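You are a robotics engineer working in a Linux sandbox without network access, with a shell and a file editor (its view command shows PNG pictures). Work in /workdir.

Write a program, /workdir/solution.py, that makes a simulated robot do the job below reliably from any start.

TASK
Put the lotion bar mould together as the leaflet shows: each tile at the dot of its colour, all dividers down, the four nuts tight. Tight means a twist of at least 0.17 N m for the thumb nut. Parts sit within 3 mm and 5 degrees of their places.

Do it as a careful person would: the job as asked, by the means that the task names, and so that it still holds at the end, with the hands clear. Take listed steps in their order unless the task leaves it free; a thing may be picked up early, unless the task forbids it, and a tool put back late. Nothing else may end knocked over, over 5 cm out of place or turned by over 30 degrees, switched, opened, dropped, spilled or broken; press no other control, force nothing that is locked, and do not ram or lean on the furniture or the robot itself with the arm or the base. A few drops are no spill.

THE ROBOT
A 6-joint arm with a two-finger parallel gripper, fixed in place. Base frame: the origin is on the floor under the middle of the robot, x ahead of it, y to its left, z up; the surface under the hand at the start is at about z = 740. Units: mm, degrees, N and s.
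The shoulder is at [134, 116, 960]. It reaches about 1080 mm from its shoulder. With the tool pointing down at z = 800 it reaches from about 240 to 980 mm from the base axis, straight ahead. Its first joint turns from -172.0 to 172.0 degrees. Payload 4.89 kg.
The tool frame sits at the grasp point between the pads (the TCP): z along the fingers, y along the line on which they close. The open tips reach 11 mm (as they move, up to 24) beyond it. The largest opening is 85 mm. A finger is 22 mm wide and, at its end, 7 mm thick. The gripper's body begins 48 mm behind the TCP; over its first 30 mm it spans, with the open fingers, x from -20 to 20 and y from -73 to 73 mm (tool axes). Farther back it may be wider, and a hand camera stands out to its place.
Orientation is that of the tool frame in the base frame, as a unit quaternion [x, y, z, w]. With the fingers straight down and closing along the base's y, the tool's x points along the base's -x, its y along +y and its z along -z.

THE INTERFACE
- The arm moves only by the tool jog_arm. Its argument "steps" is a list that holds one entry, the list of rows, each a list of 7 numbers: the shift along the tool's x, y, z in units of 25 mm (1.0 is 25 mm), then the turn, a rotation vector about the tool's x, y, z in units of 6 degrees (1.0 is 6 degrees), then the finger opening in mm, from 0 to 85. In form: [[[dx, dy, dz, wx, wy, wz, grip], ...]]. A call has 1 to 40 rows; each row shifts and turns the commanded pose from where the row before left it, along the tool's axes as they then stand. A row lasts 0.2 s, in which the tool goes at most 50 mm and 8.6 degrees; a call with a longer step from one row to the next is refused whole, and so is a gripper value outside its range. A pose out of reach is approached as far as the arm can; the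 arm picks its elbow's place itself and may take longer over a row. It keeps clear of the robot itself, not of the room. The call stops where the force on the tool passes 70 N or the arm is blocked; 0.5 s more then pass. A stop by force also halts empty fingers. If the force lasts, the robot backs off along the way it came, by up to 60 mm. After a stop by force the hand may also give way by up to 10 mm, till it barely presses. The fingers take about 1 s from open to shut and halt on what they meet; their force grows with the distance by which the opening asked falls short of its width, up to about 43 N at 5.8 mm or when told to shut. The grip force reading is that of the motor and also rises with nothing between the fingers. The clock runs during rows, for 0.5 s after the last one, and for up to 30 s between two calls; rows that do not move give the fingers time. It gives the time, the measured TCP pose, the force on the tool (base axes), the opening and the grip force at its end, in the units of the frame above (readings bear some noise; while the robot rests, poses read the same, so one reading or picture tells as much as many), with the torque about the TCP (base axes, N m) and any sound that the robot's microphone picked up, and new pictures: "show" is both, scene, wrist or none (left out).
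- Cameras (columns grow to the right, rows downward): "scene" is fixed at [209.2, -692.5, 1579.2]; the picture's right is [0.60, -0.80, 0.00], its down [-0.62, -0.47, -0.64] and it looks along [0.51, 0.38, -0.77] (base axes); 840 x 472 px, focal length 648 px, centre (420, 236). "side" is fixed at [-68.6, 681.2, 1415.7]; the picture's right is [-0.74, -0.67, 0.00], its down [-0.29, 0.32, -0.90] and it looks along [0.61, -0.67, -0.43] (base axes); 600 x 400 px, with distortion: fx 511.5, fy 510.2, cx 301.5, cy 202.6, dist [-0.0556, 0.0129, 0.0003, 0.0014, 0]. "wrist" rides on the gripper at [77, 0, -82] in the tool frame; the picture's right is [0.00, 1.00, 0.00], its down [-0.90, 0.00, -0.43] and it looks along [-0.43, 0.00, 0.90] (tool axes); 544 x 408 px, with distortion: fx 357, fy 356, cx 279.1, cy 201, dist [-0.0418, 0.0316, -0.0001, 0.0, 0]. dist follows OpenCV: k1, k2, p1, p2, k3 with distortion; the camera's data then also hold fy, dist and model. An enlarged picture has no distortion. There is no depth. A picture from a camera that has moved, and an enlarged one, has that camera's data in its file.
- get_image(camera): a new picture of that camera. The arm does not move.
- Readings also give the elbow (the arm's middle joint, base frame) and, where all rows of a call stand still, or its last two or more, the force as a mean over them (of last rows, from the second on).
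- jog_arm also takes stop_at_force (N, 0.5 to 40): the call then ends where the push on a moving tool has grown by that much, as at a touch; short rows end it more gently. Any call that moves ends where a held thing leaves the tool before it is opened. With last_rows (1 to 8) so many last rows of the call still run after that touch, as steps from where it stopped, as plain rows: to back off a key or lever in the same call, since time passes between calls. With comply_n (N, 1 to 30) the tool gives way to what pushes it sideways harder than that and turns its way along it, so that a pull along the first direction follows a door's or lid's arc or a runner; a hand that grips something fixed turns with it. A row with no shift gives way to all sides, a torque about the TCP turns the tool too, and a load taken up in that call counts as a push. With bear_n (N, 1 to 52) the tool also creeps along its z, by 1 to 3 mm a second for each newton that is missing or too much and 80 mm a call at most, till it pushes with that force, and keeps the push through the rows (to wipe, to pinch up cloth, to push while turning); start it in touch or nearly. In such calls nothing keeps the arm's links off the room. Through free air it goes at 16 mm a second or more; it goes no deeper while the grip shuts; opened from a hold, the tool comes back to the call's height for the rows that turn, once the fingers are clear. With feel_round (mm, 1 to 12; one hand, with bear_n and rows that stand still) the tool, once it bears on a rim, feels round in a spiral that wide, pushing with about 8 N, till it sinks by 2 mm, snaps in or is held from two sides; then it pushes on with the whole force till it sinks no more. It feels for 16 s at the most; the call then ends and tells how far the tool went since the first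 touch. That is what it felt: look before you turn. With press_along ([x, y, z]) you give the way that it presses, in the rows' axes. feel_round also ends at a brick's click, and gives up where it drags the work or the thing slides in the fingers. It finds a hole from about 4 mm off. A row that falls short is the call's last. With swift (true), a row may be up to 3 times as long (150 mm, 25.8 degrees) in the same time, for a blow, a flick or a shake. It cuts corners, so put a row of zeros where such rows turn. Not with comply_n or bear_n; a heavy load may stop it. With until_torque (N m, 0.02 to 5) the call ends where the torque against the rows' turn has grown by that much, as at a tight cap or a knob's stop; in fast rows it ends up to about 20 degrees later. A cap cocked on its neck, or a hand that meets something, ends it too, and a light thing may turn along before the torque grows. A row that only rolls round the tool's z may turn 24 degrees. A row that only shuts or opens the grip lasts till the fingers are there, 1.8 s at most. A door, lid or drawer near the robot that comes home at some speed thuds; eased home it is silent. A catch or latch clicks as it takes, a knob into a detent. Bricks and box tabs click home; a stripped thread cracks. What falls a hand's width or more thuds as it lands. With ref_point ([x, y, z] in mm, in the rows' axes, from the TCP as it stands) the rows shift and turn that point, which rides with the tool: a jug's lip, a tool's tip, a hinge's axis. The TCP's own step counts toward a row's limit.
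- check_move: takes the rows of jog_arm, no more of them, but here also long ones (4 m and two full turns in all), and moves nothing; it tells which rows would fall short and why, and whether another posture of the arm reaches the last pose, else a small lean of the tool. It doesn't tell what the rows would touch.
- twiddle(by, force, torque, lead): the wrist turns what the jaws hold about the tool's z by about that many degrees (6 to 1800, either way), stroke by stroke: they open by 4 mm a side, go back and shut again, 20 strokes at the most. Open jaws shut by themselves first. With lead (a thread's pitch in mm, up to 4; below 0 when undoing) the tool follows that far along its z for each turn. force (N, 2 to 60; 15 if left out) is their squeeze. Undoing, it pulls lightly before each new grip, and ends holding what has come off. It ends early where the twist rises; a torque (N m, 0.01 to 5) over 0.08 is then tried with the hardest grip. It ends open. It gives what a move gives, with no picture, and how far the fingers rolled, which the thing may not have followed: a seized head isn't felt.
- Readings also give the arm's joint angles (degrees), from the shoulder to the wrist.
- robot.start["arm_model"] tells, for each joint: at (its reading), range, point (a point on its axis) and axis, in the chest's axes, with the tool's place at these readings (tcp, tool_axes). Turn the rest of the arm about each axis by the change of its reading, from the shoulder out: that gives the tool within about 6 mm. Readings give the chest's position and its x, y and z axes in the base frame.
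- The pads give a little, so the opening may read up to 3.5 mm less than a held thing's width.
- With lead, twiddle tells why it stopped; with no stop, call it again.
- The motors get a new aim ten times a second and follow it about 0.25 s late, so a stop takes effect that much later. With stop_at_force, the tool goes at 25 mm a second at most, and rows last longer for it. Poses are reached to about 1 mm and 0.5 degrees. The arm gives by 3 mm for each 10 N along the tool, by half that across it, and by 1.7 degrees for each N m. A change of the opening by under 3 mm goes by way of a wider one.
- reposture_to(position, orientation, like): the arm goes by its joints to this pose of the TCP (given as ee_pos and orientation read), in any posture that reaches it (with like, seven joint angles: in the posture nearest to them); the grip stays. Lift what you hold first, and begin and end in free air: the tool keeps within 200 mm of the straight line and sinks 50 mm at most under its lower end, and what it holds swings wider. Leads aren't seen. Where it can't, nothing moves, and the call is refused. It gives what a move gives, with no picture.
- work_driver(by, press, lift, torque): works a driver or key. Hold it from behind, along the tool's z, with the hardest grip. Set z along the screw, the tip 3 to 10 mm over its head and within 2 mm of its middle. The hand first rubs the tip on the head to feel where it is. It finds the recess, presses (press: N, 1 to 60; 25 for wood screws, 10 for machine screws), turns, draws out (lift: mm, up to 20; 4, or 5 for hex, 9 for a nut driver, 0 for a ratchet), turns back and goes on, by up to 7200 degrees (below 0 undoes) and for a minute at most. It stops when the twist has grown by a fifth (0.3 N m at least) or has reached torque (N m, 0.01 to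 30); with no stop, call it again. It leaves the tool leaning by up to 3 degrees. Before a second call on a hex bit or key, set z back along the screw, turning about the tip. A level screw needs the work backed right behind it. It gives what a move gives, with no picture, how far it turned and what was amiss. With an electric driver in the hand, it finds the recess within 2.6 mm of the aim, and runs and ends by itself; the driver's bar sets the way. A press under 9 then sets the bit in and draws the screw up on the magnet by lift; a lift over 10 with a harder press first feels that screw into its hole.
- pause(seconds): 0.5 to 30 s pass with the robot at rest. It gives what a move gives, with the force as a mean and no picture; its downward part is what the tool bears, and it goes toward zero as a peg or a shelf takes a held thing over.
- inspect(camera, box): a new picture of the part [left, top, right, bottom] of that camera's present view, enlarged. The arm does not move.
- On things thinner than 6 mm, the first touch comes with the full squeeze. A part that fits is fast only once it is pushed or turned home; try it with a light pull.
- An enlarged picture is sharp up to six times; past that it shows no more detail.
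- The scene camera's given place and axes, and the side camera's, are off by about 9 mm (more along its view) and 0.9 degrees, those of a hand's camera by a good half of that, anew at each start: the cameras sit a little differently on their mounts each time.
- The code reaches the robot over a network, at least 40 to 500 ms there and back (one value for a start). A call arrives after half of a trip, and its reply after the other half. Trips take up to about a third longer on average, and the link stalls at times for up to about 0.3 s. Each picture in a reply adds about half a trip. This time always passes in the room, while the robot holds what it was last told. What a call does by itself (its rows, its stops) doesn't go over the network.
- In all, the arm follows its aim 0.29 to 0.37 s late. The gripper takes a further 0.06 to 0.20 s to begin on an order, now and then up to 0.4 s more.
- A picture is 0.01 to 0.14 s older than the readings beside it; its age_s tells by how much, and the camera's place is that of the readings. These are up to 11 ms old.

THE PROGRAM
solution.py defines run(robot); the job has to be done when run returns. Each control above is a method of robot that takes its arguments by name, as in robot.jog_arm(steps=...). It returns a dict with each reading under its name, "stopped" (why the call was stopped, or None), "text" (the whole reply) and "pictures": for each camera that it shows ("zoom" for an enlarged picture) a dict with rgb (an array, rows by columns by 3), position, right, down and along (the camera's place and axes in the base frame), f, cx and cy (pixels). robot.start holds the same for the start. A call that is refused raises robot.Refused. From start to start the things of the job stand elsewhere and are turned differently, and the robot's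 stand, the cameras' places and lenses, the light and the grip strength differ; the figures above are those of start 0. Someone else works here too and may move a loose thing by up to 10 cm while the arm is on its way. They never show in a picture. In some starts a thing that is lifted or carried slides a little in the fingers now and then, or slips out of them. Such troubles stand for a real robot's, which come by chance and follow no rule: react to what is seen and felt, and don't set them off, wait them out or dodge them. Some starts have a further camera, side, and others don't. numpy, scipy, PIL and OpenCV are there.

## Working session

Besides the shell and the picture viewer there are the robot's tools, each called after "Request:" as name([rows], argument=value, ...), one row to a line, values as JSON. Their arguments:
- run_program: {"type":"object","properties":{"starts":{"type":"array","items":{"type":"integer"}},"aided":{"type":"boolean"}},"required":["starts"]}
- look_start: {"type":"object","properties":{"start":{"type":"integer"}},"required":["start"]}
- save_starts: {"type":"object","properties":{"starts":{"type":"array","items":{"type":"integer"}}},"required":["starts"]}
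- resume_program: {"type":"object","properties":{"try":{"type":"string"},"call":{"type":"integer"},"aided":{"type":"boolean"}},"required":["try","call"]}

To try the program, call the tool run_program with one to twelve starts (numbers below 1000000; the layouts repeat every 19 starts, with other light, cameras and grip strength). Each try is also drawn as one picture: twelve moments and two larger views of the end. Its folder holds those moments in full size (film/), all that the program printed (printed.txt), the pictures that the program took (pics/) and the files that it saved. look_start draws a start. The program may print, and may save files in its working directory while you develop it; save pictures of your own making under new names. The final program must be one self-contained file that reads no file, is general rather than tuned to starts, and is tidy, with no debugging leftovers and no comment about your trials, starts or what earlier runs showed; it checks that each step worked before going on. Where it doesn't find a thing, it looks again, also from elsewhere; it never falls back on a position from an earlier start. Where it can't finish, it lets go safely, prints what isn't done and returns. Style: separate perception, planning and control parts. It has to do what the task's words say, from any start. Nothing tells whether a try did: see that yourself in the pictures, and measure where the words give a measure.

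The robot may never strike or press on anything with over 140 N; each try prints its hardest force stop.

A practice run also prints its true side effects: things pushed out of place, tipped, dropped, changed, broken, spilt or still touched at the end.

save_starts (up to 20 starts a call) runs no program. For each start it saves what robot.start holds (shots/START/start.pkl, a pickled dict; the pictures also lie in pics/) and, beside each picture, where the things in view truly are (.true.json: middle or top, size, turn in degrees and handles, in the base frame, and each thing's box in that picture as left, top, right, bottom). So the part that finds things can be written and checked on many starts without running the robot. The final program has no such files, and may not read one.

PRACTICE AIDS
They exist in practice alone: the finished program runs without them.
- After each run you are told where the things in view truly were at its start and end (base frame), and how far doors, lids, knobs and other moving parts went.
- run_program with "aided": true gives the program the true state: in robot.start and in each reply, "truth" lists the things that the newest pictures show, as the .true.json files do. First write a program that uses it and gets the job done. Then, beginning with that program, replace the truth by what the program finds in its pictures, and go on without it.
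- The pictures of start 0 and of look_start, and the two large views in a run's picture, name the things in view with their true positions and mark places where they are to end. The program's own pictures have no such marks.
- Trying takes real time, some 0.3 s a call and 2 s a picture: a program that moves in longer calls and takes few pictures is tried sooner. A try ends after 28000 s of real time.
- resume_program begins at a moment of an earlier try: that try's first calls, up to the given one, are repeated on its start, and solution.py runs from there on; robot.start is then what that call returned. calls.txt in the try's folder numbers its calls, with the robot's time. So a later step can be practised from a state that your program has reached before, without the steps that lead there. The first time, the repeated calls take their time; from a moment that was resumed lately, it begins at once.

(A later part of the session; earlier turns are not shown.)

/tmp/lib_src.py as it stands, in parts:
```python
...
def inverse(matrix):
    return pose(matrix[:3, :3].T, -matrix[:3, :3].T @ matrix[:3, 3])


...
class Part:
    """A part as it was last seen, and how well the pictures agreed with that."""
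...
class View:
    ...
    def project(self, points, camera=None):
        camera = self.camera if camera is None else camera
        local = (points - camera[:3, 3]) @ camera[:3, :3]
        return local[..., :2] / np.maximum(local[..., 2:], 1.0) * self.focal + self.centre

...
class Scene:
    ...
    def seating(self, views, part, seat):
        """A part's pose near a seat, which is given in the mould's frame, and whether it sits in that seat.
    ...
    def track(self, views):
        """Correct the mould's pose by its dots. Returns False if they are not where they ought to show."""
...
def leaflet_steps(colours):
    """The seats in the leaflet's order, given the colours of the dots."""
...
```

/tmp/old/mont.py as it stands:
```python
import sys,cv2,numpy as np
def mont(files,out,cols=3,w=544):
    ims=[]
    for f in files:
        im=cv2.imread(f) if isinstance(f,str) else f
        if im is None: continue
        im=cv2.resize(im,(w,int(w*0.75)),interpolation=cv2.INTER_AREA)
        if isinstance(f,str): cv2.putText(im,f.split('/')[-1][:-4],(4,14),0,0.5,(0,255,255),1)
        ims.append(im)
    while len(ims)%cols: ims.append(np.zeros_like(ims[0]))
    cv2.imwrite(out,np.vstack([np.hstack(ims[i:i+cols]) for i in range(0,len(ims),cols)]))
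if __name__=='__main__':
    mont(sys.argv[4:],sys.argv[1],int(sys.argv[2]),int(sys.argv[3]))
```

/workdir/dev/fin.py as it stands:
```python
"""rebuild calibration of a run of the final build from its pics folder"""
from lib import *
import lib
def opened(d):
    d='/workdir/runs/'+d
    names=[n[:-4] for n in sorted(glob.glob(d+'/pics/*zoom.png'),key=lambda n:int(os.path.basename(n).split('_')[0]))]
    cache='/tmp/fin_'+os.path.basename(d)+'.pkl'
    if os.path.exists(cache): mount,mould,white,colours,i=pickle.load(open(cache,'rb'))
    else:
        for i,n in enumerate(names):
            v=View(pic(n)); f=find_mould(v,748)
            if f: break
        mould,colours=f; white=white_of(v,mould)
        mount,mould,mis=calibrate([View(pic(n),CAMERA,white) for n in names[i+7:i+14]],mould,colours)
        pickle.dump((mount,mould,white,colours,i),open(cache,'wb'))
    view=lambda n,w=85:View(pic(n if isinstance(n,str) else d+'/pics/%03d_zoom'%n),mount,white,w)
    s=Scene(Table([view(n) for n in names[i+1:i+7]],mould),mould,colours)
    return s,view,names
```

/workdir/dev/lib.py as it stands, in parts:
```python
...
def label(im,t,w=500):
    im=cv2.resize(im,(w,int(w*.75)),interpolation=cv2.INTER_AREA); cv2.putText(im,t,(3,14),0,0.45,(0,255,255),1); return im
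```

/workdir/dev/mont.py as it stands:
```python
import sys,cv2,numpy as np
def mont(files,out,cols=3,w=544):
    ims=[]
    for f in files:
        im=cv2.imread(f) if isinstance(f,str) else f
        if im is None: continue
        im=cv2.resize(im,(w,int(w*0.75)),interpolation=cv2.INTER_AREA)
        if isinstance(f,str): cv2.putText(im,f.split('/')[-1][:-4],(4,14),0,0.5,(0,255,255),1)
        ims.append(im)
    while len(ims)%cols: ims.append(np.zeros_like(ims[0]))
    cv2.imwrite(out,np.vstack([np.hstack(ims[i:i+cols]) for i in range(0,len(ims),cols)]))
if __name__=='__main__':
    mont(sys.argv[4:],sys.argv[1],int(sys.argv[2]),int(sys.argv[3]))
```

Request:
run_program(starts=[81,82,83,84,85,86,87,88,89,90,91,92], aided=false)

```text
start 81: the program ran to its end; ended at 2177 s after 742 calls; force stops 0; side effects: none; picture: runs/020_start81/film.png
truly, at the start (base frame, mm): mould base middle [583.0, -198.0, 766.0], turned -90.0 degrees; purple stamp tile middle [517.0, -452.0, 754.0], turned -83.0 degrees; yellow stamp tile middle [527.0, -527.0, 754.0], turned -83.0 degrees; blue stamp tile middle [537.0, -601.0, 754.0], turned -83.0 degrees; green stamp tile middle [596.0, -477.0, 754.0], turned -83.0 degrees; pink stamp tile middle [606.0, -557.0, 754.0], turned -83.0 degrees; grooved wall middle [713.0, -185.0, 756.0], turned 83.0 degrees; grooved wall middle [775.0, 204.0, 750.0], turned 114.0 degrees; divider plate middle [678.0, -411.0, 772.0], turned -83.0 degrees; divider plate middle [683.0, -449.0, 772.0], turned -83.0 degrees; divider plate middle [688.0, -487.0, 772.0], turned -83.0 degrees; divider plate middle [693.0, -524.0, 772.0], turned -83.0 degrees; divider plate middle [698.0, -562.0, 772.0], turned -83.0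 degrees; divider plate middle [703.0, -600.0, 772.0], turned -83.0 degrees; thumb nut middle [521.0, 151.0, 762.0], turned -180.0 degrees; thumb nut middle [581.0, 151.0, 762.0], turned -180.0 degrees
truly, at the end (base frame, mm): mould base middle [582.0, -198.0, 766.0], turned -90.0 degrees; purple stamp tile middle [583.0, -235.0, 753.0], turned -90.0 degrees; yellow stamp tile middle [582.0, -123.0, 753.0], turned -90.0 degrees; blue stamp tile middle [582.0, -272.0, 753.0], turned -90.0 degrees; green stamp tile middle [582.0, -198.0, 753.0], turned -90.0 degrees; pink stamp tile middle [582.0, -161.0, 753.0], turned -90.0 degrees; grooved wall middle [621.0, -198.0, 764.0], turned 90.0 degrees; grooved wall middle [544.0, -198.0, 764.0], turned -90.0 degrees; divider plate middle [582.0, -290.0, 771.0], turned -90.0 degrees; divider plate middle [582.0, -254.0, 771.0], turned -90.0 degrees; divider plate middle [582.0, -217.0, 771.0], turned -90.0 degrees; divider plate middle [583.0, -180.0, 771.0], turned -90.0 degrees; divider plate middle [583.0, -143.0, 771.0], turned -90.0 degrees; divider plate middle [582.0, -105.0, 771.0], turned -90.0 degrees; thumb nut middle [621.0, -89.0, 794.0], turned 159.0 degrees; thumb nut middle [621.0, -307.0, 794.0], turned 162.0 degrees
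While fitting the yellow tile: a move ended early: stopped in row 29: the held thing left the tool; the commanded pose is now the measured one.
While fitting the near wall: a move ended early: stopped in row 1: the held thing left the tool; the commanded pose is now the measured one.
While fitting the divider 3: a move ended early: stopped in row 8: the held thing left the tool; the commanded pose is now the measured one.
While fitting the nut 1: it does not come free.
Tightened nut 1 to 0.25 N m.
Tightened nut 2 to 0.25 N m.
Tightened nut 3 to 0.25 N m.
Tightened nut 4 to 0.25 N m.
The mould is assembled.

start 82: the program ran to its end; ended at 1872 s after 564 calls; force stops 0; side effects: none; picture: runs/020_start82/film.png
truly, at the start (base frame, mm): mould base middle [683.0, -198.0, 766.0], turned -90.0 degrees; purple stamp tile middle [632.0, -427.0, 754.0], turned -91.0 degrees; yellow stamp tile middle [630.0, -502.0, 754.0], turned -91.0 degrees; blue stamp tile middle [628.0, -577.0, 754.0], turned -91.0 degrees; green stamp tile middle [706.0, -464.0, 754.0], turned -91.0 degrees; pink stamp tile middle [704.0, -544.0, 754.0], turned -91.0 degrees; grooved wall middle [811.0, -127.0, 762.0], turned -86.0 degrees; grooved wall middle [723.0, 73.0, 765.0], turned 0.0 degrees; divider plate middle [797.0, -411.0, 772.0], turned -91.0 degrees; divider plate middle [796.0, -449.0, 772.0], turned -91.0 degrees; divider plate middle [795.0, -487.0, 772.0], turned -91.0 degrees; divider plate middle [794.0, -525.0, 772.0], turned -91.0 degrees; divider plate middle [793.0, -563.0, 772.0], turned -91.0 degrees; divider plate middle [792.0, -601.0, 772.0], turned -91.0 degrees; thumb nut middle [633.0, 152.0, 762.0], turned -180.0 degrees;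 thumb nut middle [693.0, 152.0, 762.0], turned -180.0 degrees
truly, at the end (base frame, mm): mould base middle [683.0, -198.0, 766.0], turned -90.0 degrees; purple stamp tile middle [683.0, -236.0, 753.0], turned -90.0 degrees; yellow stamp tile middle [683.0, -124.0, 753.0], turned -90.0 degrees; blue stamp tile middle [683.0, -272.0, 753.0], turned -90.0 degrees; green stamp tile middle [683.0, -199.0, 753.0], turned -90.0 degrees; pink stamp tile middle [683.0, -162.0, 753.0], turned -90.0 degrees; grooved wall middle [721.0, -199.0, 764.0], turned 90.0 degrees; grooved wall middle [645.0, -199.0, 764.0], turned -90.0 degrees; divider plate middle [683.0, -291.0, 771.0], turned -90.0 degrees; divider plate middle [682.0, -254.0, 771.0], turned -90.0 degrees; divider plate middle [683.0, -218.0, 771.0], turned -90.0 degrees; divider plate middle [683.0, -181.0, 771.0], turned -90.0 degrees; divider plate middle [683.0, -144.0, 771.0], turned -90.0 degrees; divider plate middle [683.0, -106.0, 771.0], turned -90.0 degrees; thumb nut middle [644.0, -307.0, 794.0], turned 159.0 degrees; thumb nut middle [722.0, -307.0, 794.0], turned 160.0 degrees
Tightened nut 1 to 0.25 N m.
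Tightened nut 2 to 0.25 N m.
Tightened nut 3 to 0.25 N m.
Tightened nut 4 to 0.25 N m.
The mould is assembled.

start 83: the program ran to its end; ended at 1907 s after 608 calls; force stops 0; side effects: none; picture: runs/020_start83/film.png
truly, at the start (base frame, mm): mould base middle [583.0, -198.0, 766.0], turned -90.0 degrees; purple stamp tile middle [523.0, -424.0, 754.0], turned -89.0 degrees; yellow stamp tile middle [524.0, -499.0, 754.0], turned -89.0 degrees; blue stamp tile middle [525.0, -574.0, 754.0], turned -89.0 degrees; green stamp tile middle [599.0, -458.0, 754.0], turned -89.0 degrees; pink stamp tile middle [604.0, -608.0, 754.0], turned -125.0 degrees; grooved wall middle [623.0, 8.0, 765.0], turned 0.0 degrees; grooved wall middle [623.0, 73.0, 765.0], turned 0.0 degrees; divider plate middle [688.0, -402.0, 772.0], turned -89.0 degrees; divider plate middle [689.0, -440.0, 772.0], turned -89.0 degrees; divider plate middle [689.0, -478.0, 772.0], turned -89.0 degrees; divider plate middle [690.0, -516.0, 772.0], turned -89.0 degrees; divider plate middle [690.0, -554.0, 772.0], turned -89.0 degrees; divider plate middle [690.0, -592.0, 772.0], turned -89.0 degrees; thumb nut middle [533.0, 152.0, 762.0], turned 180.0 degrees; thumb nut middle [593.0, 152.0, 762.0], turned 180.0 degrees
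truly, at the end (base frame, mm): mould base middle [582.0, -198.0, 766.0], turned -90.0 degrees; purple stamp tile middle [582.0, -235.0, 753.0], turned -90.0 degrees; yellow stamp tile middle [582.0, -124.0, 753.0], turned -90.0 degrees; blue stamp tile middle [582.0, -272.0, 753.0], turned -90.0 degrees; green stamp tile middle [582.0, -198.0, 753.0], turned -90.0 degrees; pink stamp tile middle [582.0, -161.0, 753.0], turned -90.0 degrees; grooved wall middle [620.0, -198.0, 764.0], turned 90.0 degrees; grooved wall middle [543.0, -197.0, 764.0], turned -90.0 degrees; divider plate middle [581.0, -290.0, 771.0], turned -90.0 degrees; divider plate middle [581.0, -253.0, 771.0], turned -90.0 degrees; divider plate middle [581.0, -216.0, 771.0], turned -90.0 degrees; divider plate middle [582.0, -179.0, 771.0], turned -90.0 degrees; divider plate middle [582.0, -142.0, 771.0], turned -90.0 degrees; divider plate middle [581.0, -105.0, 771.0], turned -90.0 degrees; thumb nut middle [543.0, -307.0, 794.0], turned 73.0 degrees; thumb nut middle [621.0, -307.0, 794.0], turned 162.0 degrees
Tightened nut 1 to 0.25 N m.
Tightened nut 2 to 0.25 N m.
Tightened nut 3 to 0.25 N m.
While fitting the nut 4: a move ended early: stopped in row 25: the held thing left the tool; the commanded pose is now the measured one.
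Tightened nut 4 to 0.25 N m.
The mould is assembled.

start 84: the program ran to its end; ended at 1861 s after 559 calls; force stops 0; side effects: none; picture: runs/020_start84/film.png
truly, at the start (base frame, mm): mould base middle [583.0, -98.0, 766.0], turned -90.0 degrees; purple stamp tile middle [526.0, -303.0, 754.0], turned -91.0 degrees; yellow stamp tile middle [525.0, -378.0, 754.0], turned -91.0 degrees; blue stamp tile middle [524.0, -453.0, 754.0], turned -91.0 degrees; green stamp tile middle [601.0, -339.0, 754.0], turned -91.0 degrees; pink stamp tile middle [604.0, -446.0, 754.0], turned -65.0 degrees; grooved wall middle [620.0, 98.0, 765.0], turned 3.0 degrees; grooved wall middle [757.0, 170.0, 765.0], turned 176.0 degrees; divider plate middle [692.0, -285.0, 772.0], turned -91.0 degrees; divider plate middle [691.0, -323.0, 772.0], turned -91.0 degrees; divider plate middle [690.0, -361.0, 772.0], turned -91.0 degrees; divider plate middle [690.0, -399.0, 772.0], turned -91.0 degrees; divider plate middle [689.0, -437.0, 772.0], turned -91.0 degrees; divider plate middle [689.0, -475.0, 772.0], turned -91.0 degrees; thumb nut middle [417.0, 177.0, 753.0], turned 125.0 degrees; thumb nut middle [583.0, 240.0, 762.0], turned -177.0 degrees
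truly, at the end (base frame, mm): mould base middle [582.0, -98.0, 766.0], turned -90.0 degrees; purple stamp tile middle [581.0, -134.0, 753.0], turned -90.0 degrees; yellow stamp tile middle [582.0, -24.0, 753.0], turned -91.0 degrees; blue stamp tile middle [581.0, -172.0, 753.0], turned -90.0 degrees; green stamp tile middle [582.0, -97.0, 753.0], turned -90.0 degrees; pink stamp tile middle [582.0, -61.0, 753.0], turned -90.0 degrees; grooved wall middle [620.0, -98.0, 764.0], turned 90.0 degrees; grooved wall middle [543.0, -98.0, 764.0], turned -90.0 degrees; divider plate middle [581.0, -191.0, 771.0], turned -90.0 degrees; divider plate middle [581.0, -154.0, 771.0], turned -90.0 degrees; divider plate middle [582.0, -116.0, 771.0], turned -90.0 degrees; divider plate middle [583.0, -79.0, 771.0], turned -90.0 degrees; divider plate middle [581.0, -42.0, 771.0], turned -90.0 degrees; divider plate middle [582.0, -6.0, 771.0], turned -90.0 degrees; thumb nut middle [542.0, -207.0, 794.0], turned 103.0 degrees; thumb nut middle [620.0, -207.0, 794.0], turned 148.0 degrees
Tightened nut 1 to 0.25 N m.
Tightened nut 2 to 0.25 N m.
Tightened nut 3 to 0.25 N m.
Tightened nut 4 to 0.25 N m.
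The mould is assembled.

start 85: the program ran to its end; ended at 1871 s after 575 calls; force stops 0; side effects: none; picture: runs/020_start85/film.png
truly, at the start (base frame, mm): mould base middle [583.0, -198.0, 766.0], turned -90.0 degrees; purple stamp tile middle [528.0, -389.0, 754.0], turned -95.0 degrees; yellow stamp tile middle [522.0, -464.0, 754.0], turned -95.0 degrees; blue stamp tile middle [516.0, -539.0, 754.0], turned -95.0 degrees; green stamp tile middle [600.0, -430.0, 754.0], turned -95.0 degrees; pink stamp tile middle [589.0, -575.0, 754.0], turned -164.0 degrees; grooved wall middle [623.0, 8.0, 765.0], turned 0.0 degrees; grooved wall middle [623.0, 73.0, 765.0], turned 0.0 degrees; divider plate middle [694.0, -383.0, 772.0], turned -95.0 degrees; divider plate middle [691.0, -420.0, 772.0], turned -95.0 degrees; divider plate middle [688.0, -458.0, 772.0], turned -95.0 degrees; divider plate middle [685.0, -496.0, 772.0], turned -95.0 degrees; divider plate middle [682.0, -534.0, 772.0], turned -95.0 degrees; divider plate middle [679.0, -572.0, 772.0], turned -95.0 degrees; thumb nut middle [533.0, 152.0, 762.0], turned 180.0 degrees; thumb nut middle [593.0, 152.0, 762.0], turned 180.0 degrees
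truly, at the end (base frame, mm): mould base middle [583.0, -198.0, 766.0], turned -90.0 degrees; purple stamp tile middle [583.0, -235.0, 753.0], turned -90.0 degrees; yellow stamp tile middle [582.0, -124.0, 753.0], turned -90.0 degrees; blue stamp tile middle [582.0, -272.0, 753.0], turned -90.0 degrees; green stamp tile middle [583.0, -198.0, 753.0], turned -90.0 degrees; pink stamp tile middle [583.0, -161.0, 753.0], turned 90.0 degrees; grooved wall middle [621.0, -198.0, 764.0], turned 90.0 degrees; grooved wall middle [544.0, -198.0, 764.0], turned -90.0 degrees; divider plate middle [583.0, -291.0, 771.0], turned -90.0 degrees; divider plate middle [583.0, -254.0, 771.0], turned -90.0 degrees; divider plate middle [581.0, -217.0, 771.0], turned -90.0 degrees; divider plate middle [582.0, -180.0, 771.0], turned -90.0 degrees; divider plate middle [583.0, -142.0, 771.0], turned -90.0 degrees; divider plate middle [583.0, -105.0, 771.0], turned -90.0 degrees; thumb nut middle [621.0, -89.0, 794.0], turned 159.0 degrees; thumb nut middle [622.0, -307.0, 794.0], turned 161.0 degrees
Tightened nut 1 to 0.25 N m.
Tightened nut 2 to 0.25 N m.
Tightened nut 3 to 0.25 N m.
Tightened nut 4 to 0.25 N m.
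The mould is assembled.

start 86: the program ran to its end; ended at 1782 s after 592 calls; force stops 0; side effects: none; picture: runs/020_start86/film.png
truly, at the start (base frame, mm): mould base middle [583.0, -198.0, 766.0], turned -90.0 degrees; purple stamp tile middle [518.0, -421.0, 754.0], turned -85.0 degrees; yellow stamp tile middle [524.0, -496.0, 754.0], turned -85.0 degrees; blue stamp tile middle [531.0, -571.0, 754.0], turned -85.0 degrees; green stamp tile middle [595.0, -450.0, 754.0], turned -85.0 degrees; pink stamp tile middle [607.0, -594.0, 754.0], turned -153.0 degrees; grooved wall middle [623.0, 8.0, 765.0], turned 0.0 degrees; grooved wall middle [623.0, 73.0, 765.0], turned 0.0 degrees; divider plate middle [680.0, -387.0, 772.0], turned -85.0 degrees; divider plate middle [684.0, -425.0, 772.0], turned -85.0 degrees; divider plate middle [687.0, -463.0, 772.0], turned -85.0 degrees; divider plate middle [690.0, -501.0, 772.0], turned -85.0 degrees; divider plate middle [694.0, -538.0, 772.0], turned -85.0 degrees; divider plate middle [697.0, -576.0, 772.0], turned -85.0 degrees; thumb nut middle [380.0, 6.0, 753.0], turned 78.0 degrees; thumb nut middle [593.0, 152.0, 762.0], turned -180.0 degrees
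truly, at the end (base frame, mm): mould base middle [583.0, -198.0, 766.0], turned -90.0 degrees; purple stamp tile middle [583.0, -235.0, 753.0], turned -89.0 degrees; yellow stamp tile middle [583.0, -124.0, 753.0], turned -90.0 degrees; blue stamp tile middle [584.0, -272.0, 753.0], turned -90.0 degrees; green stamp tile middle [583.0, -198.0, 753.0], turned -89.0 degrees; pink stamp tile middle [583.0, -161.0, 753.0], turned 90.0 degrees; grooved wall middle [622.0, -197.0, 764.0], turned 90.0 degrees; grooved wall middle [544.0, -198.0, 764.0], turned -90.0 degrees; divider plate middle [583.0, -290.0, 771.0], turned -90.0 degrees; divider plate middle [583.0, -253.0, 771.0], turned -90.0 degrees; divider plate middle [583.0, -216.0, 771.0], turned -90.0 degrees; divider plate middle [583.0, -179.0, 771.0], turned -90.0 degrees; divider plate middle [583.0, -142.0, 771.0], turned -90.0 degrees; divider plate middle [582.0, -105.0, 771.0], turned -90.0 degrees; thumb nut middle [544.0, -89.0, 794.0], turned 84.0 degrees; thumb nut middle [544.0, -307.0, 794.0], turned 69.0 degrees
While fitting the nut 1: it does not come free.
Tightened nut 1 to 0.25 N m.
Tightened nut 2 to 0.25 N m.
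Tightened nut 3 to 0.25 N m.
Tightened nut 4 to 0.25 N m.
The mould is assembled.

start 87: the program ran to its end; ended at 2088 s after 627 calls; force stops 0; side effects: none; picture: runs/020_start87/film.png
truly, at the start (base frame, mm): mould base middle [583.0, -198.0, 766.0], turned -90.0 degrees; purple stamp tile middle [538.0, -417.0, 754.0], turned -89.0 degrees; yellow stamp tile middle [539.0, -492.0, 754.0], turned -89.0 degrees; blue stamp tile middle [540.0, -567.0, 754.0], turned -89.0 degrees; green stamp tile middle [613.0, -451.0, 754.0], turned -89.0 degrees; pink stamp tile middle [614.0, -531.0, 754.0], turned -89.0 degrees; grooved wall middle [617.0, 12.0, 765.0], turned -3.0 degrees; grooved wall middle [620.0, 77.0, 765.0], turned -3.0 degrees; divider plate middle [702.0, -395.0, 772.0], turned -89.0 degrees; divider plate middle [703.0, -433.0, 772.0], turned -89.0 degrees; divider plate middle [703.0, -471.0, 772.0], turned -89.0 degrees; divider plate middle [704.0, -509.0, 772.0], turned -89.0 degrees; divider plate middle [704.0, -547.0, 772.0], turned -89.0 degrees; divider plate middle [705.0, -585.0, 772.0], turned -89.0 degrees; thumb nut middle [534.0, 160.0, 762.0], turned 177.0 degrees; thumb nut middle [594.0, 157.0, 762.0], turned 177.0 degrees
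truly, at the end (base frame, mm): mould base middle [582.0, -198.0, 766.0], turned -90.0 degrees; purple stamp tile middle [582.0, -234.0, 753.0], turned -90.0 degrees; yellow stamp tile middle [582.0, -123.0, 753.0], turned -90.0 degrees; blue stamp tile middle [582.0, -272.0, 753.0], turned -90.0 degrees; green stamp tile middle [582.0, -198.0, 753.0], turned -90.0 degrees; pink stamp tile middle [582.0, -161.0, 753.0], turned -90.0 degrees; grooved wall middle [620.0, -198.0, 764.0], turned 90.0 degrees; grooved wall middle [543.0, -197.0, 764.0], turned -90.0 degrees; divider plate middle [582.0, -290.0, 771.0], turned -90.0 degrees; divider plate middle [582.0, -253.0, 771.0], turned -90.0 degrees; divider plate middle [582.0, -216.0, 771.0], turned -90.0 degrees; divider plate middle [581.0, -179.0, 771.0], turned -90.0 degrees; divider plate middle [581.0, -142.0, 771.0], turned -90.0 degrees; divider plate middle [581.0, -105.0, 771.0], turned -90.0 degrees; thumb nut middle [620.0, -89.0, 794.0], turned 156.0 degrees; thumb nut middle [543.0, -307.0, 794.0], turned 68.0 degrees
While fitting the divider 6: a move ended early: stopped in row 22: the held thing left the tool; the commanded pose is now the measured one.
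Tightened nut 1 to 0.25 N m.
Tightened nut 2 to 0.25 N m.
Tightened nut 3 to 0.25 N m.
Tightened nut 4 to 0.25 N m.
The mould is assembled.

start 88: the program ran to its end; ended at 1843 s after 587 calls; force stops 0; side effects: none; picture: runs/020_start88/film.png
truly, at the start (base frame, mm): mould base middle [583.0, -198.0, 766.0], turned -90.0 degrees; purple stamp tile middle [533.0, -417.0, 754.0], turned -92.0 degrees; yellow stamp tile middle [531.0, -492.0, 754.0], turned -92.0 degrees; blue stamp tile middle [528.0, -567.0, 754.0], turned -92.0 degrees; green stamp tile middle [607.0, -455.0, 754.0], turned -92.0 degrees; pink stamp tile middle [604.0, -534.0, 754.0], turned -92.0 degrees; grooved wall middle [838.0, 158.0, 756.0], turned -100.0 degrees; grooved wall middle [623.0, 73.0, 765.0], turned 0.0 degrees; divider plate middle [699.0, -403.0, 772.0], turned -92.0 degrees; divider plate middle [698.0, -441.0, 772.0], turned -92.0 degrees; divider plate middle [696.0, -479.0, 772.0], turned -92.0 degrees; divider plate middle [695.0, -517.0, 772.0], turned -92.0 degrees; divider plate middle [694.0, -555.0, 772.0], turned -92.0 degrees; divider plate middle [692.0, -593.0, 772.0], turned -92.0 degrees; thumb nut middle [533.0, 152.0, 762.0], turned 180.0 degrees; thumb nut middle [593.0, 152.0, 762.0], turned 180.0 degrees
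truly, at the end (base frame, mm): mould base middle [582.0, -198.0, 766.0], turned -90.0 degrees; purple stamp tile middle [582.0, -235.0, 753.0], turned -90.0 degrees; yellow stamp tile middle [582.0, -124.0, 753.0], turned -90.0 degrees; blue stamp tile middle [582.0, -272.0, 753.0], turned -90.0 degrees; green stamp tile middle [582.0, -198.0, 753.0], turned -90.0 degrees; pink stamp tile middle [582.0, -161.0, 753.0], turned -90.0 degrees; grooved wall middle [544.0, -199.0, 764.0], turned -90.0 degrees; grooved wall middle [621.0, -198.0, 764.0], turned 90.0 degrees; divider plate middle [582.0, -291.0, 771.0], turned -90.0 degrees; divider plate middle [582.0, -254.0, 771.0], turned -90.0 degrees; divider plate middle [583.0, -217.0, 771.0], turned -90.0 degrees; divider plate middle [583.0, -179.0, 771.0], turned -90.0 degrees; divider plate middle [583.0, -143.0, 771.0], turned -90.0 degrees; divider plate middle [583.0, -106.0, 771.0], turned -90.0 degrees; thumb nut middle [543.0, -89.0, 794.0], turned 161.0 degrees; thumb nut middle [621.0, -89.0, 794.0], turned 156.0 degrees
While fitting the divider 5: a move ended early: stopped in row 13: the held thing left the tool; the commanded pose is now the measured one.
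Tightened nut 1 to 0.25 N m.
Tightened nut 2 to 0.25 N m.
Tightened nut 3 to 0.25 N m.
Tightened nut 4 to 0.25 N m.
The mould is assembled.

start 89: the program ran to its end; ended at 1769 s after 570 calls; force stops 0; side effects: none; picture: runs/020_start89/film.png
truly, at the start (base frame, mm): mould base middle [583.0, -198.0, 766.0], turned -90.0 degrees; purple stamp tile middle [446.0, -476.0, 745.0], turned 169.0 degrees; yellow stamp tile middle [533.0, -478.0, 754.0], turned -90.0 degrees; blue stamp tile middle [533.0, -553.0, 754.0], turned -90.0 degrees; green stamp tile middle [608.0, -438.0, 754.0], turned -90.0 degrees; pink stamp tile middle [608.0, -518.0, 754.0], turned -90.0 degrees; grooved wall middle [814.0, 226.0, 756.0], turned 104.0 degrees; grooved wall middle [621.0, 71.0, 765.0], turned 1.0 degrees; divider plate middle [698.0, -383.0, 772.0], turned -90.0 degrees; divider plate middle [698.0, -421.0, 772.0], turned -90.0 degrees; divider plate middle [698.0, -459.0, 772.0], turned -90.0 degrees; divider plate middle [698.0, -497.0, 772.0], turned -90.0 degrees; divider plate middle [698.0, -535.0, 772.0], turned -90.0 degrees; divider plate middle [698.0, -573.0, 772.0], turned -90.0 degrees; thumb nut middle [530.0, 150.0, 762.0], turned -179.0 degrees; thumb nut middle [590.0, 150.0, 762.0], turned -179.0 degrees
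truly, at the end (base frame, mm): mould base middle [582.0, -198.0, 766.0], turned -90.0 degrees; purple stamp tile middle [582.0, -235.0, 753.0], turned 90.0 degrees; yellow stamp tile middle [583.0, -124.0, 753.0], turned -90.0 degrees; blue stamp tile middle [582.0, -272.0, 753.0], turned -90.0 degrees; green stamp tile middle [582.0, -198.0, 753.0], turned -90.0 degrees; pink stamp tile middle [582.0, -161.0, 753.0], turned -90.0 degrees; grooved wall middle [544.0, -198.0, 764.0], turned -90.0 degrees; grooved wall middle [620.0, -198.0, 764.0], turned 90.0 degrees; divider plate middle [582.0, -291.0, 771.0], turned -90.0 degrees; divider plate middle [582.0, -254.0, 771.0], turned -90.0 degrees; divider plate middle [581.0, -217.0, 771.0], turned -90.0 degrees; divider plate middle [581.0, -180.0, 771.0], turned -90.0 degrees; divider plate middle [582.0, -143.0, 771.0], turned -90.0 degrees; divider plate middle [581.0, -105.0, 771.0], turned -90.0 degrees; thumb nut middle [543.0, -89.0, 794.0], turned 158.0 degrees; thumb nut middle [622.0, -307.0, 794.0], turned 161.0 degrees
Tightened nut 1 to 0.25 N m.
Tightened nut 2 to 0.25 N m.
Tightened nut 3 to 0.25 N m.
Tightened nut 4 to 0.25 N m.
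The mould is assembled.

start 90: the program ran to its end; ended at 1947 s after 660 calls; force stops 0; side effects: none; picture: runs/020_start90/film.png
truly, at the start (base frame, mm): mould base middle [683.0, -248.0, 766.0], turned -90.0 degrees; purple stamp tile middle [637.0, -465.0, 754.0], turned -95.0 degrees; yellow stamp tile middle [630.0, -540.0, 754.0], turned -95.0 degrees; blue stamp tile middle [623.0, -615.0, 754.0], turned -95.0 degrees; green stamp tile middle [708.0, -507.0, 754.0], turned -95.0 degrees; pink stamp tile middle [697.0, -655.0, 754.0], turned 82.0 degrees; grooved wall middle [723.0, -41.0, 765.0], turned 0.0 degrees; grooved wall middle [967.0, 163.0, 756.0], turned -123.0 degrees; divider plate middle [803.0, -461.0, 772.0], turned -95.0 degrees; divider plate middle [799.0, -498.0, 772.0], turned -95.0 degrees; divider plate middle [796.0, -536.0, 772.0], turned -95.0 degrees; divider plate middle [792.0, -574.0, 772.0], turned -95.0 degrees; divider plate middle [789.0, -612.0, 772.0], turned -95.0 degrees; divider plate middle [785.0, -650.0, 772.0], turned -95.0 degrees; thumb nut middle [633.0, 103.0, 762.0], turned -180.0 degrees; thumb nut middle [693.0, 103.0, 762.0], turned -180.0 degrees
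truly, at the end (base frame, mm): mould base middle [681.0, -248.0, 766.0], turned -89.0 degrees; purple stamp tile middle [682.0, -285.0, 753.0], turned -89.0 degrees; yellow stamp tile middle [680.0, -174.0, 753.0], turned -89.0 degrees; blue stamp tile middle [682.0, -322.0, 753.0], turned -89.0 degrees; green stamp tile middle [681.0, -248.0, 753.0], turned -89.0 degrees; pink stamp tile middle [681.0, -211.0, 753.0], turned 91.0 degrees; grooved wall middle [719.0, -247.0, 764.0], turned 91.0 degrees; grooved wall middle [643.0, -249.0, 764.0], turned -89.0 degrees; divider plate middle [683.0, -341.0, 771.0], turned -89.0 degrees; divider plate middle [682.0, -304.0, 771.0], turned -89.0 degrees; divider plate middle [681.0, -267.0, 771.0], turned -89.0 degrees; divider plate middle [681.0, -230.0, 771.0], turned -89.0 degrees; divider plate middle [681.0, -192.0, 771.0], turned -89.0 degrees; divider plate middle [680.0, -155.0, 771.0], turned -89.0 degrees; thumb nut middle [643.0, -357.0, 794.0], turned 161.0 degrees; thumb nut middle [721.0, -357.0, 794.0], turned 163.0 degrees
Tightened nut 1 to 0.25 N m.
Tightened nut 2 to 0.25 N m.
Tightened nut 3 to 0.25 N m.
Tightened nut 4 to 0.25 N m.
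The mould is assembled.

start 91: the program ran to its end; ended at 1698 s after 566 calls; force stops 0; side effects: none; picture: runs/020_start91/film.png
truly, at the start (base frame, mm): mould base middle [633.0, -198.0, 766.0], turned -90.0 degrees; purple stamp tile middle [582.0, -415.0, 754.0], turned -88.0 degrees; yellow stamp tile middle [584.0, -490.0, 754.0], turned -88.0 degrees; blue stamp tile middle [586.0, -565.0, 754.0], turned -88.0 degrees; green stamp tile middle [658.0, -448.0, 754.0], turned -88.0 degrees; pink stamp tile middle [680.0, -579.0, 754.0], turned 169.0 degrees; grooved wall middle [674.0, -7.0, 765.0], turned 0.0 degrees; grooved wall middle [852.0, 54.0, 763.0], turned -5.0 degrees; divider plate middle [747.0, -390.0, 772.0], turned -88.0 degrees; divider plate middle [748.0, -428.0, 772.0], turned -88.0 degrees; divider plate middle [749.0, -466.0, 772.0], turned -88.0 degrees; divider plate middle [750.0, -504.0, 772.0], turned -88.0 degrees; divider plate middle [751.0, -542.0, 772.0], turned -88.0 degrees; divider plate middle [752.0, -580.0, 772.0], turned -88.0 degrees; thumb nut middle [584.0, 137.0, 762.0], turned -180.0 degrees; thumb nut middle [644.0, 137.0, 762.0], turned -180.0 degrees
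truly, at the end (base frame, mm): mould base middle [633.0, -198.0, 766.0], turned -90.0 degrees; purple stamp tile middle [633.0, -234.0, 753.0], turned -90.0 degrees; yellow stamp tile middle [633.0, -124.0, 753.0], turned -89.0 degrees; blue stamp tile middle [633.0, -272.0, 753.0], turned -90.0 degrees; green stamp tile middle [633.0, -198.0, 753.0], turned -89.0 degrees; pink stamp tile middle [633.0, -161.0, 753.0], turned 90.0 degrees; grooved wall middle [671.0, -198.0, 764.0], turned 90.0 degrees; grooved wall middle [594.0, -198.0, 764.0], turned -90.0 degrees; divider plate middle [632.0, -290.0, 771.0], turned -90.0 degrees; divider plate middle [633.0, -253.0, 771.0], turned -90.0 degrees; divider plate middle [632.0, -216.0, 771.0], turned -90.0 degrees; divider plate middle [633.0, -180.0, 771.0], turned -89.0 degrees; divider plate middle [634.0, -143.0, 771.0], turned -90.0 degrees; divider plate middle [633.0, -106.0, 771.0], turned -89.0 degrees; thumb nut middle [594.0, -307.0, 794.0], turned 158.0 degrees; thumb nut middle [672.0, -89.0, 794.0], turned 156.0 degrees
Tightened nut 1 to 0.25 N m.
Tightened nut 2 to 0.25 N m.
Tightened nut 3 to 0.25 N m.
Tightened nut 4 to 0.25 N m.
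The mould is assembled.

start 92: the program ran to its end; ended at 1922 s after 591 calls; force stops 0; side effects: none; picture: runs/020_start92/film.png
truly, at the start (base frame, mm): mould base middle [683.0, -148.0, 766.0], turned -90.0 degrees; purple stamp tile middle [630.0, -363.0, 754.0], turned -87.0 degrees; yellow stamp tile middle [472.0, -365.0, 745.0], turned 18.0 degrees; blue stamp tile middle [638.0, -513.0, 754.0], turned -87.0 degrees; green stamp tile middle [707.0, -394.0, 754.0], turned -87.0 degrees; pink stamp tile middle [711.0, -474.0, 754.0], turned -87.0 degrees; grooved wall middle [720.0, 59.0, 765.0], turned 4.0 degrees; grooved wall middle [890.0, 139.0, 763.0], turned -12.0 degrees; divider plate middle [793.0, -334.0, 772.0], turned -87.0 degrees; divider plate middle [796.0, -372.0, 772.0], turned -87.0 degrees; divider plate middle [798.0, -410.0, 772.0], turned -87.0 degrees; divider plate middle [800.0, -448.0, 772.0], turned -87.0 degrees; divider plate middle [802.0, -486.0, 772.0], turned -87.0 degrees; divider plate middle [804.0, -524.0, 772.0], turned -87.0 degrees; thumb nut middle [620.0, 196.0, 762.0], turned -176.0 degrees; thumb nut middle [680.0, 200.0, 762.0], turned -176.0 degrees
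truly, at the end (base frame, mm): mould base middle [683.0, -148.0, 766.0], turned -90.0 degrees; purple stamp tile middle [683.0, -185.0, 753.0], turned -90.0 degrees; yellow stamp tile middle [683.0, -74.0, 753.0], turned -90.0 degrees; blue stamp tile middle [683.0, -222.0, 753.0], turned -90.0 degrees; green stamp tile middle [683.0, -148.0, 753.0], turned -90.0 degrees; pink stamp tile middle [683.0, -110.0, 753.0], turned -91.0 degrees; grooved wall middle [644.0, -147.0, 764.0], turned -90.0 degrees; grooved wall middle [721.0, -148.0, 764.0], turned 90.0 degrees; divider plate middle [682.0, -240.0, 771.0], turned -90.0 degrees; divider plate middle [682.0, -203.0, 771.0], turned -91.0 degrees; divider plate middle [682.0, -166.0, 771.0], turned -91.0 degrees; divider plate middle [682.0, -129.0, 771.0], turned -91.0 degrees; divider plate middle [683.0, -92.0, 771.0], turned -91.0 degrees; divider plate middle [683.0, -55.0, 771.0], turned -91.0 degrees; thumb nut middle [643.0, -256.0, 794.0], turned 162.0 degrees; thumb nut middle [721.0, -257.0, 794.0], turned 162.0 degrees
Tightened nut 1 to 0.25 N m.
Tightened nut 2 to 0.25 N m.
Tightened nut 3 to 0.25 N m.
Tightened nut 4 to 0.25 N m.
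The mould is assembled.
```

```bash
cd /workdir/dev; export OMP_NUM_THREADS=1; cat > t_end.py <<'E'
from fin import *
import lib
lib.log=lambda *a:None
ims=[]
for k in range(81,93):
    s,view,names=opened('020_start%d'%k)
    seats=leaflet_steps(s.colours)
    for seat in seats: seat.part=Part(seat.kind,seat.colour,s.mould@seat.frame,True); s.parts.append(seat.part)
    V=[view(n) for n in names[-2:]]
    s.track(V);s.track(V)
    r=[s.seating(V,seat.part,seat.frame) for seat in seats[13:]]
    print(k,[(ok,float((inverse(s.mould)@f-seat.frame)[2,3].round(1))) for (f,ok),seat in zip(r,seats[13:])])
    v=V[0]; c=v.project(s.mould[:3,3]+20*Z); im=(255*np.clip(v.rgb[:,:,::-1],0,1)**.8).astype(np.uint8)
    ims.append(label(cv2.getRectSubPix(im,(360,270),tuple(map(float,c))),str(k),480))
cv2.imwrite('/tmp/m1.png',np.vstack([np.hstack(ims[i:i+4]) for i in (0,4,8)]))
E
python3 t_end.py; ls /workdir/runs/020_start86/film | head -20
```

```text
81 [(True, 0.9), (True, 0.2), (True, 0.2), (True, 0.2)]
82 [(True, 0.5), (True, 0.3), (True, 0.1), (True, 0.4)]
83 [(True, -0.1), (True, -0.2), (True, 0.1), (True, 0.1)]
84 [(True, 0.2), (True, 0.2), (True, 0.3), (True, 0.2)]
85 [(True, 0.5), (True, 0.3), (True, 0.6), (True, 0.6)]
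86 [(True, 0.2), (True, 0.2), (True, 0.5), (True, 0.5)]
87 [(True, 0.4), (True, 0.4), (True, 0.6), (True, 0.6)]
88 [(True, 0.4), (True, 0.4), (True, 0.7), (True, 0.6)]
89 [(True, 0.4), (True, 0.5), (True, 0.4), (True, 0.2)]
90 [(True, 0.5), (True, 0.6), (True, 0.9), (True, 0.8)]
91 [(True, 0.6), (True, 1.0), (True, 0.6), (True, 0.7)]
92 [(True, 0.1), (True, 0.1), (True, 0.6), (True, 0.3)]
00_0s.png
01_45s.png
02_120s.png
03_174s.png
04_252s.png
05_356s.png
06_553s.png
07_769s.png
08_1020s.png
09_1234s.png
10_1538s.png
11_1782s.png
```

View /tmp/m1.png

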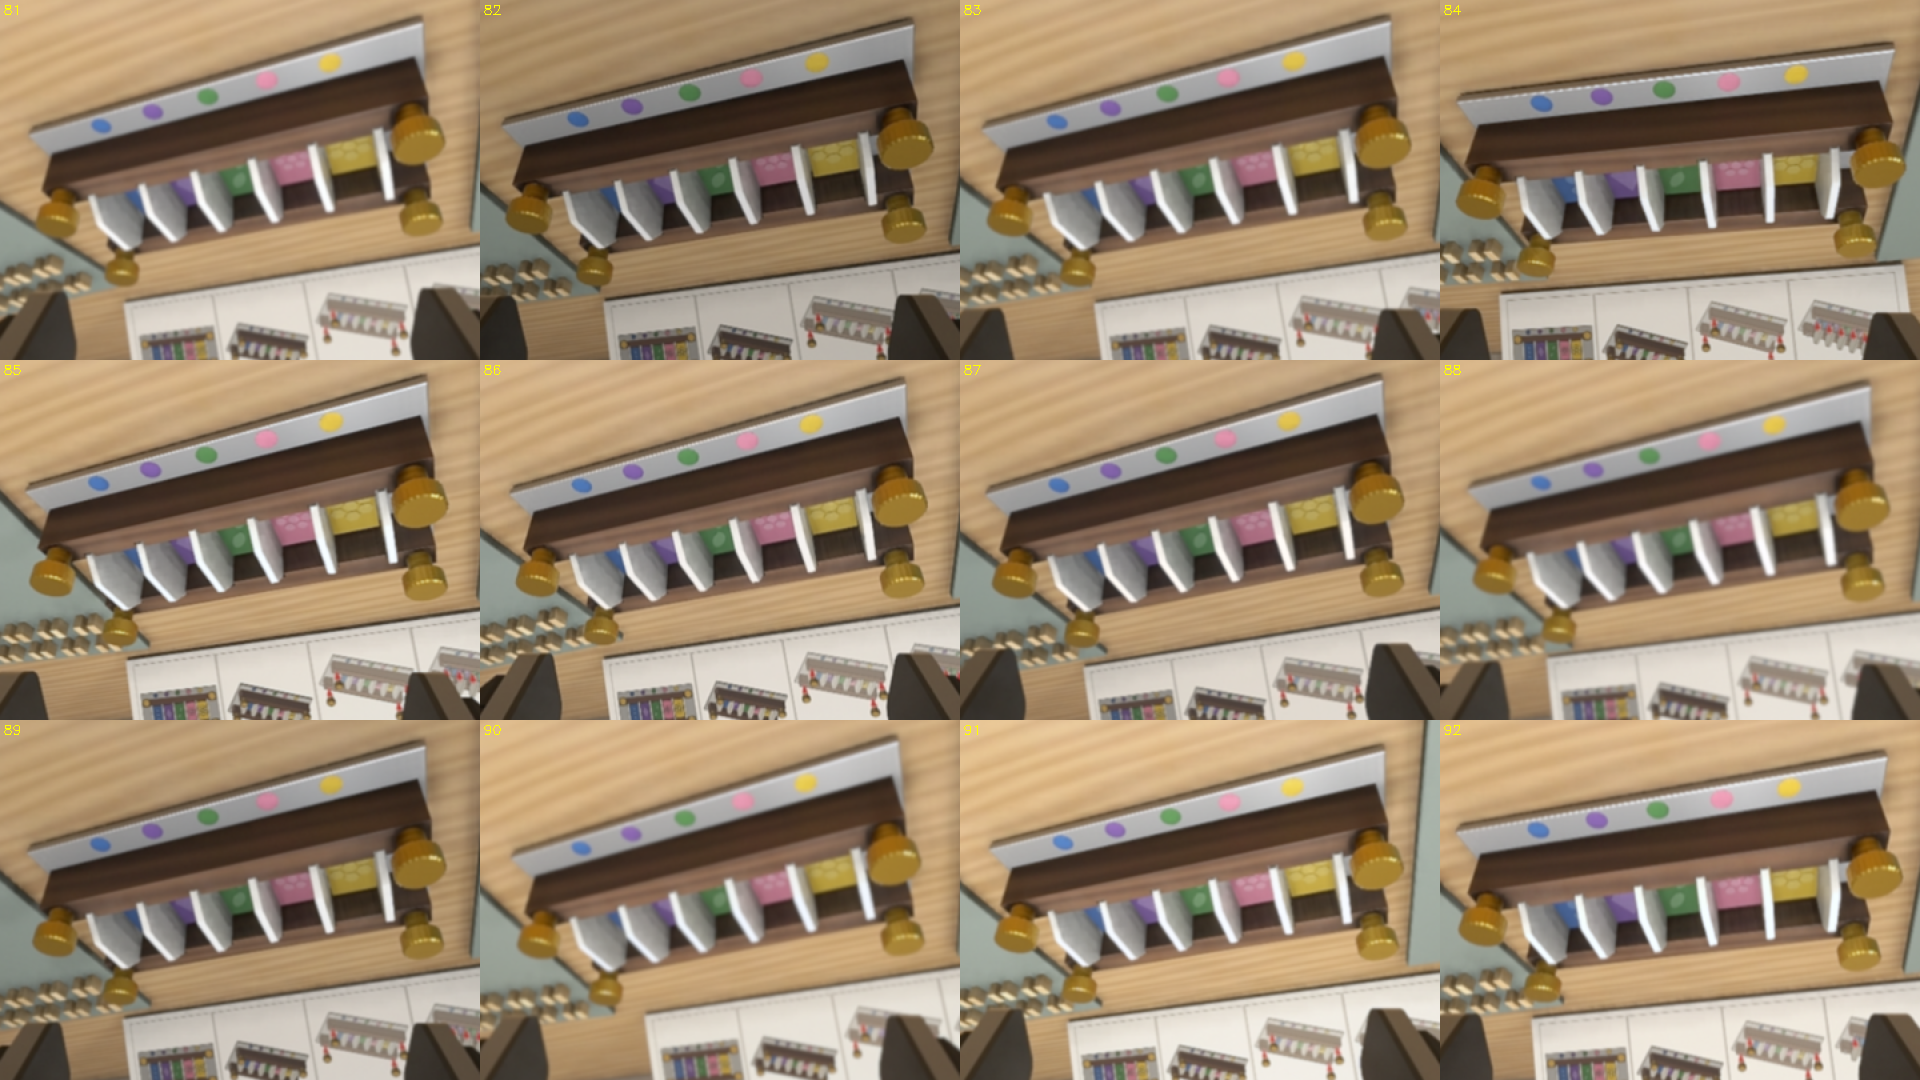

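```bash
cd /workdir && wc -l solution.py && python3 -m py_compile solution.py && echo compiled && grep -nE "open\(|pickle|np\.load|imwrite|imread|truth|\.save\(" solution.py; ls -la --time-style=full-iso solution.py; ls -d runs/020_* | head -20; ls -la --time-style=full-iso runs/020_start81 | head -20
```

```text
2167 solution.py
compiled
-rw-r--r-- 1 agent agent 112177 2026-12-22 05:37:27.985009462 +0000 solution.py
runs/020_start81
runs/020_start82
runs/020_start83
runs/020_start84
runs/020_start85
runs/020_start86
runs/020_start87
runs/020_start88
runs/020_start89
runs/020_start90
runs/020_start91
runs/020_start92
total 1608
drwxr-xr-x   4 agent agent    4096 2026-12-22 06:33:44.045125816 +0000 .
drwxr-xr-x 100 agent agent    4096 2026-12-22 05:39:18.317013264 +0000 ..
-rw-r--r--   1 agent agent   15455 1970-01-01 00:00:00.000000000 +0000 calls.txt
drwxr-xr-x   2 agent agent    4096 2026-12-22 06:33:43.925125811 +0000 film
-rw-r--r--   1 agent agent 1483577 1970-01-01 00:00:00.000000000 +0000 film.png
drwxr-xr-x   2 agent agent   12288 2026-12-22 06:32:03.804457871 +0000 pics
-rw-r--r--   1 agent agent     614 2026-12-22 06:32:16.309122792 +0000 printed.txt
-rw-r--r--   1 agent agent  112177 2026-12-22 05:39:18.148156607 +0000 solution.py
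```

```bash
cd /workdir && for s in 81 82 83 84 85 86 87 88 89 90 91 92; do echo "=== $s"; cat runs/020_start$s/printed.txt | cut -c1-200 | tail -30; done
```

```text
=== 81
While fitting the yellow tile: a move ended early: stopped in row 29: the held thing left the tool; the commanded pose is now the measured one.
While fitting the near wall: a move ended early: stopped in row 1: the held thing left the tool; the commanded pose is now the measured one.
While fitting the divider 3: a move ended early: stopped in row 8: the held thing left the tool; the commanded pose is now the measured one.
While fitting the nut 1: it does not come free.
Tightened nut 1 to 0.25 N m.
Tightened nut 2 to 0.25 N m.
Tightened nut 3 to 0.25 N m.
Tightened nut 4 to 0.25 N m.
The mould is assembled.
=== 82
Tightened nut 1 to 0.25 N m.
Tightened nut 2 to 0.25 N m.
Tightened nut 3 to 0.25 N m.
Tightened nut 4 to 0.25 N m.
The mould is assembled.
=== 83
Tightened nut 1 to 0.25 N m.
Tightened nut 2 to 0.25 N m.
Tightened nut 3 to 0.25 N m.
While fitting the nut 4: a move ended early: stopped in row 25: the held thing left the tool; the commanded pose is now the measured one.
Tightened nut 4 to 0.25 N m.
The mould is assembled.
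=== 84
Tightened nut 1 to 0.25 N m.
Tightened nut 2 to 0.25 N m.
Tightened nut 3 to 0.25 N m.
Tightened nut 4 to 0.25 N m.
The mould is assembled.
=== 85
Tightened nut 1 to 0.25 N m.
Tightened nut 2 to 0.25 N m.
Tightened nut 3 to 0.25 N m.
Tightened nut 4 to 0.25 N m.
The mould is assembled.
=== 86
While fitting the nut 1: it does not come free.
Tightened nut 1 to 0.25 N m.
Tightened nut 2 to 0.25 N m.
Tightened nut 3 to 0.25 N m.
Tightened nut 4 to 0.25 N m.
The mould is assembled.
=== 87
While fitting the divider 6: a move ended early: stopped in row 22: the held thing left the tool; the commanded pose is now the measured one.
Tightened nut 1 to 0.25 N m.
Tightened nut 2 to 0.25 N m.
Tightened nut 3 to 0.25 N m.
Tightened nut 4 to 0.25 N m.
The mould is assembled.
=== 88
While fitting the divider 5: a move ended early: stopped in row 13: the held thing left the tool; the commanded pose is now the measured one.
Tightened nut 1 to 0.25 N m.
Tightened nut 2 to 0.25 N m.
Tightened nut 3 to 0.25 N m.
Tightened nut 4 to 0.25 N m.
The mould is assembled.
=== 89
Tightened nut 1 to 0.25 N m.
Tightened nut 2 to 0.25 N m.
Tightened nut 3 to 0.25 N m.
Tightened nut 4 to 0.25 N m.
The mould is assembled.
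=== 90
Tightened nut 1 to 0.25 N m.
Tightened nut 2 to 0.25 N m.
Tightened nut 3 to 0.25 N m.
Tightened nut 4 to 0.25 N m.
The mould is assembled.
=== 91
Tightened nut 1 to 0.25 N m.
Tightened nut 2 to 0.25 N m.
Tightened nut 3 to 0.25 N m.
Tightened nut 4 to 0.25 N m.
The mould is assembled.
=== 92
Tightened nut 1 to 0.25 N m.
Tightened nut 2 to 0.25 N m.
Tightened nut 3 to 0.25 N m.
Tightened nut 4 to 0.25 N m.
The mould is assembled.
```

```bash
cd /workdir && cmp solution.py runs/020_start81/solution.py && cmp solution.py runs/020_start92/solution.py && echo "delivered file is identical to the one tried"
```

```text
delivered file is identical to the one tried
```

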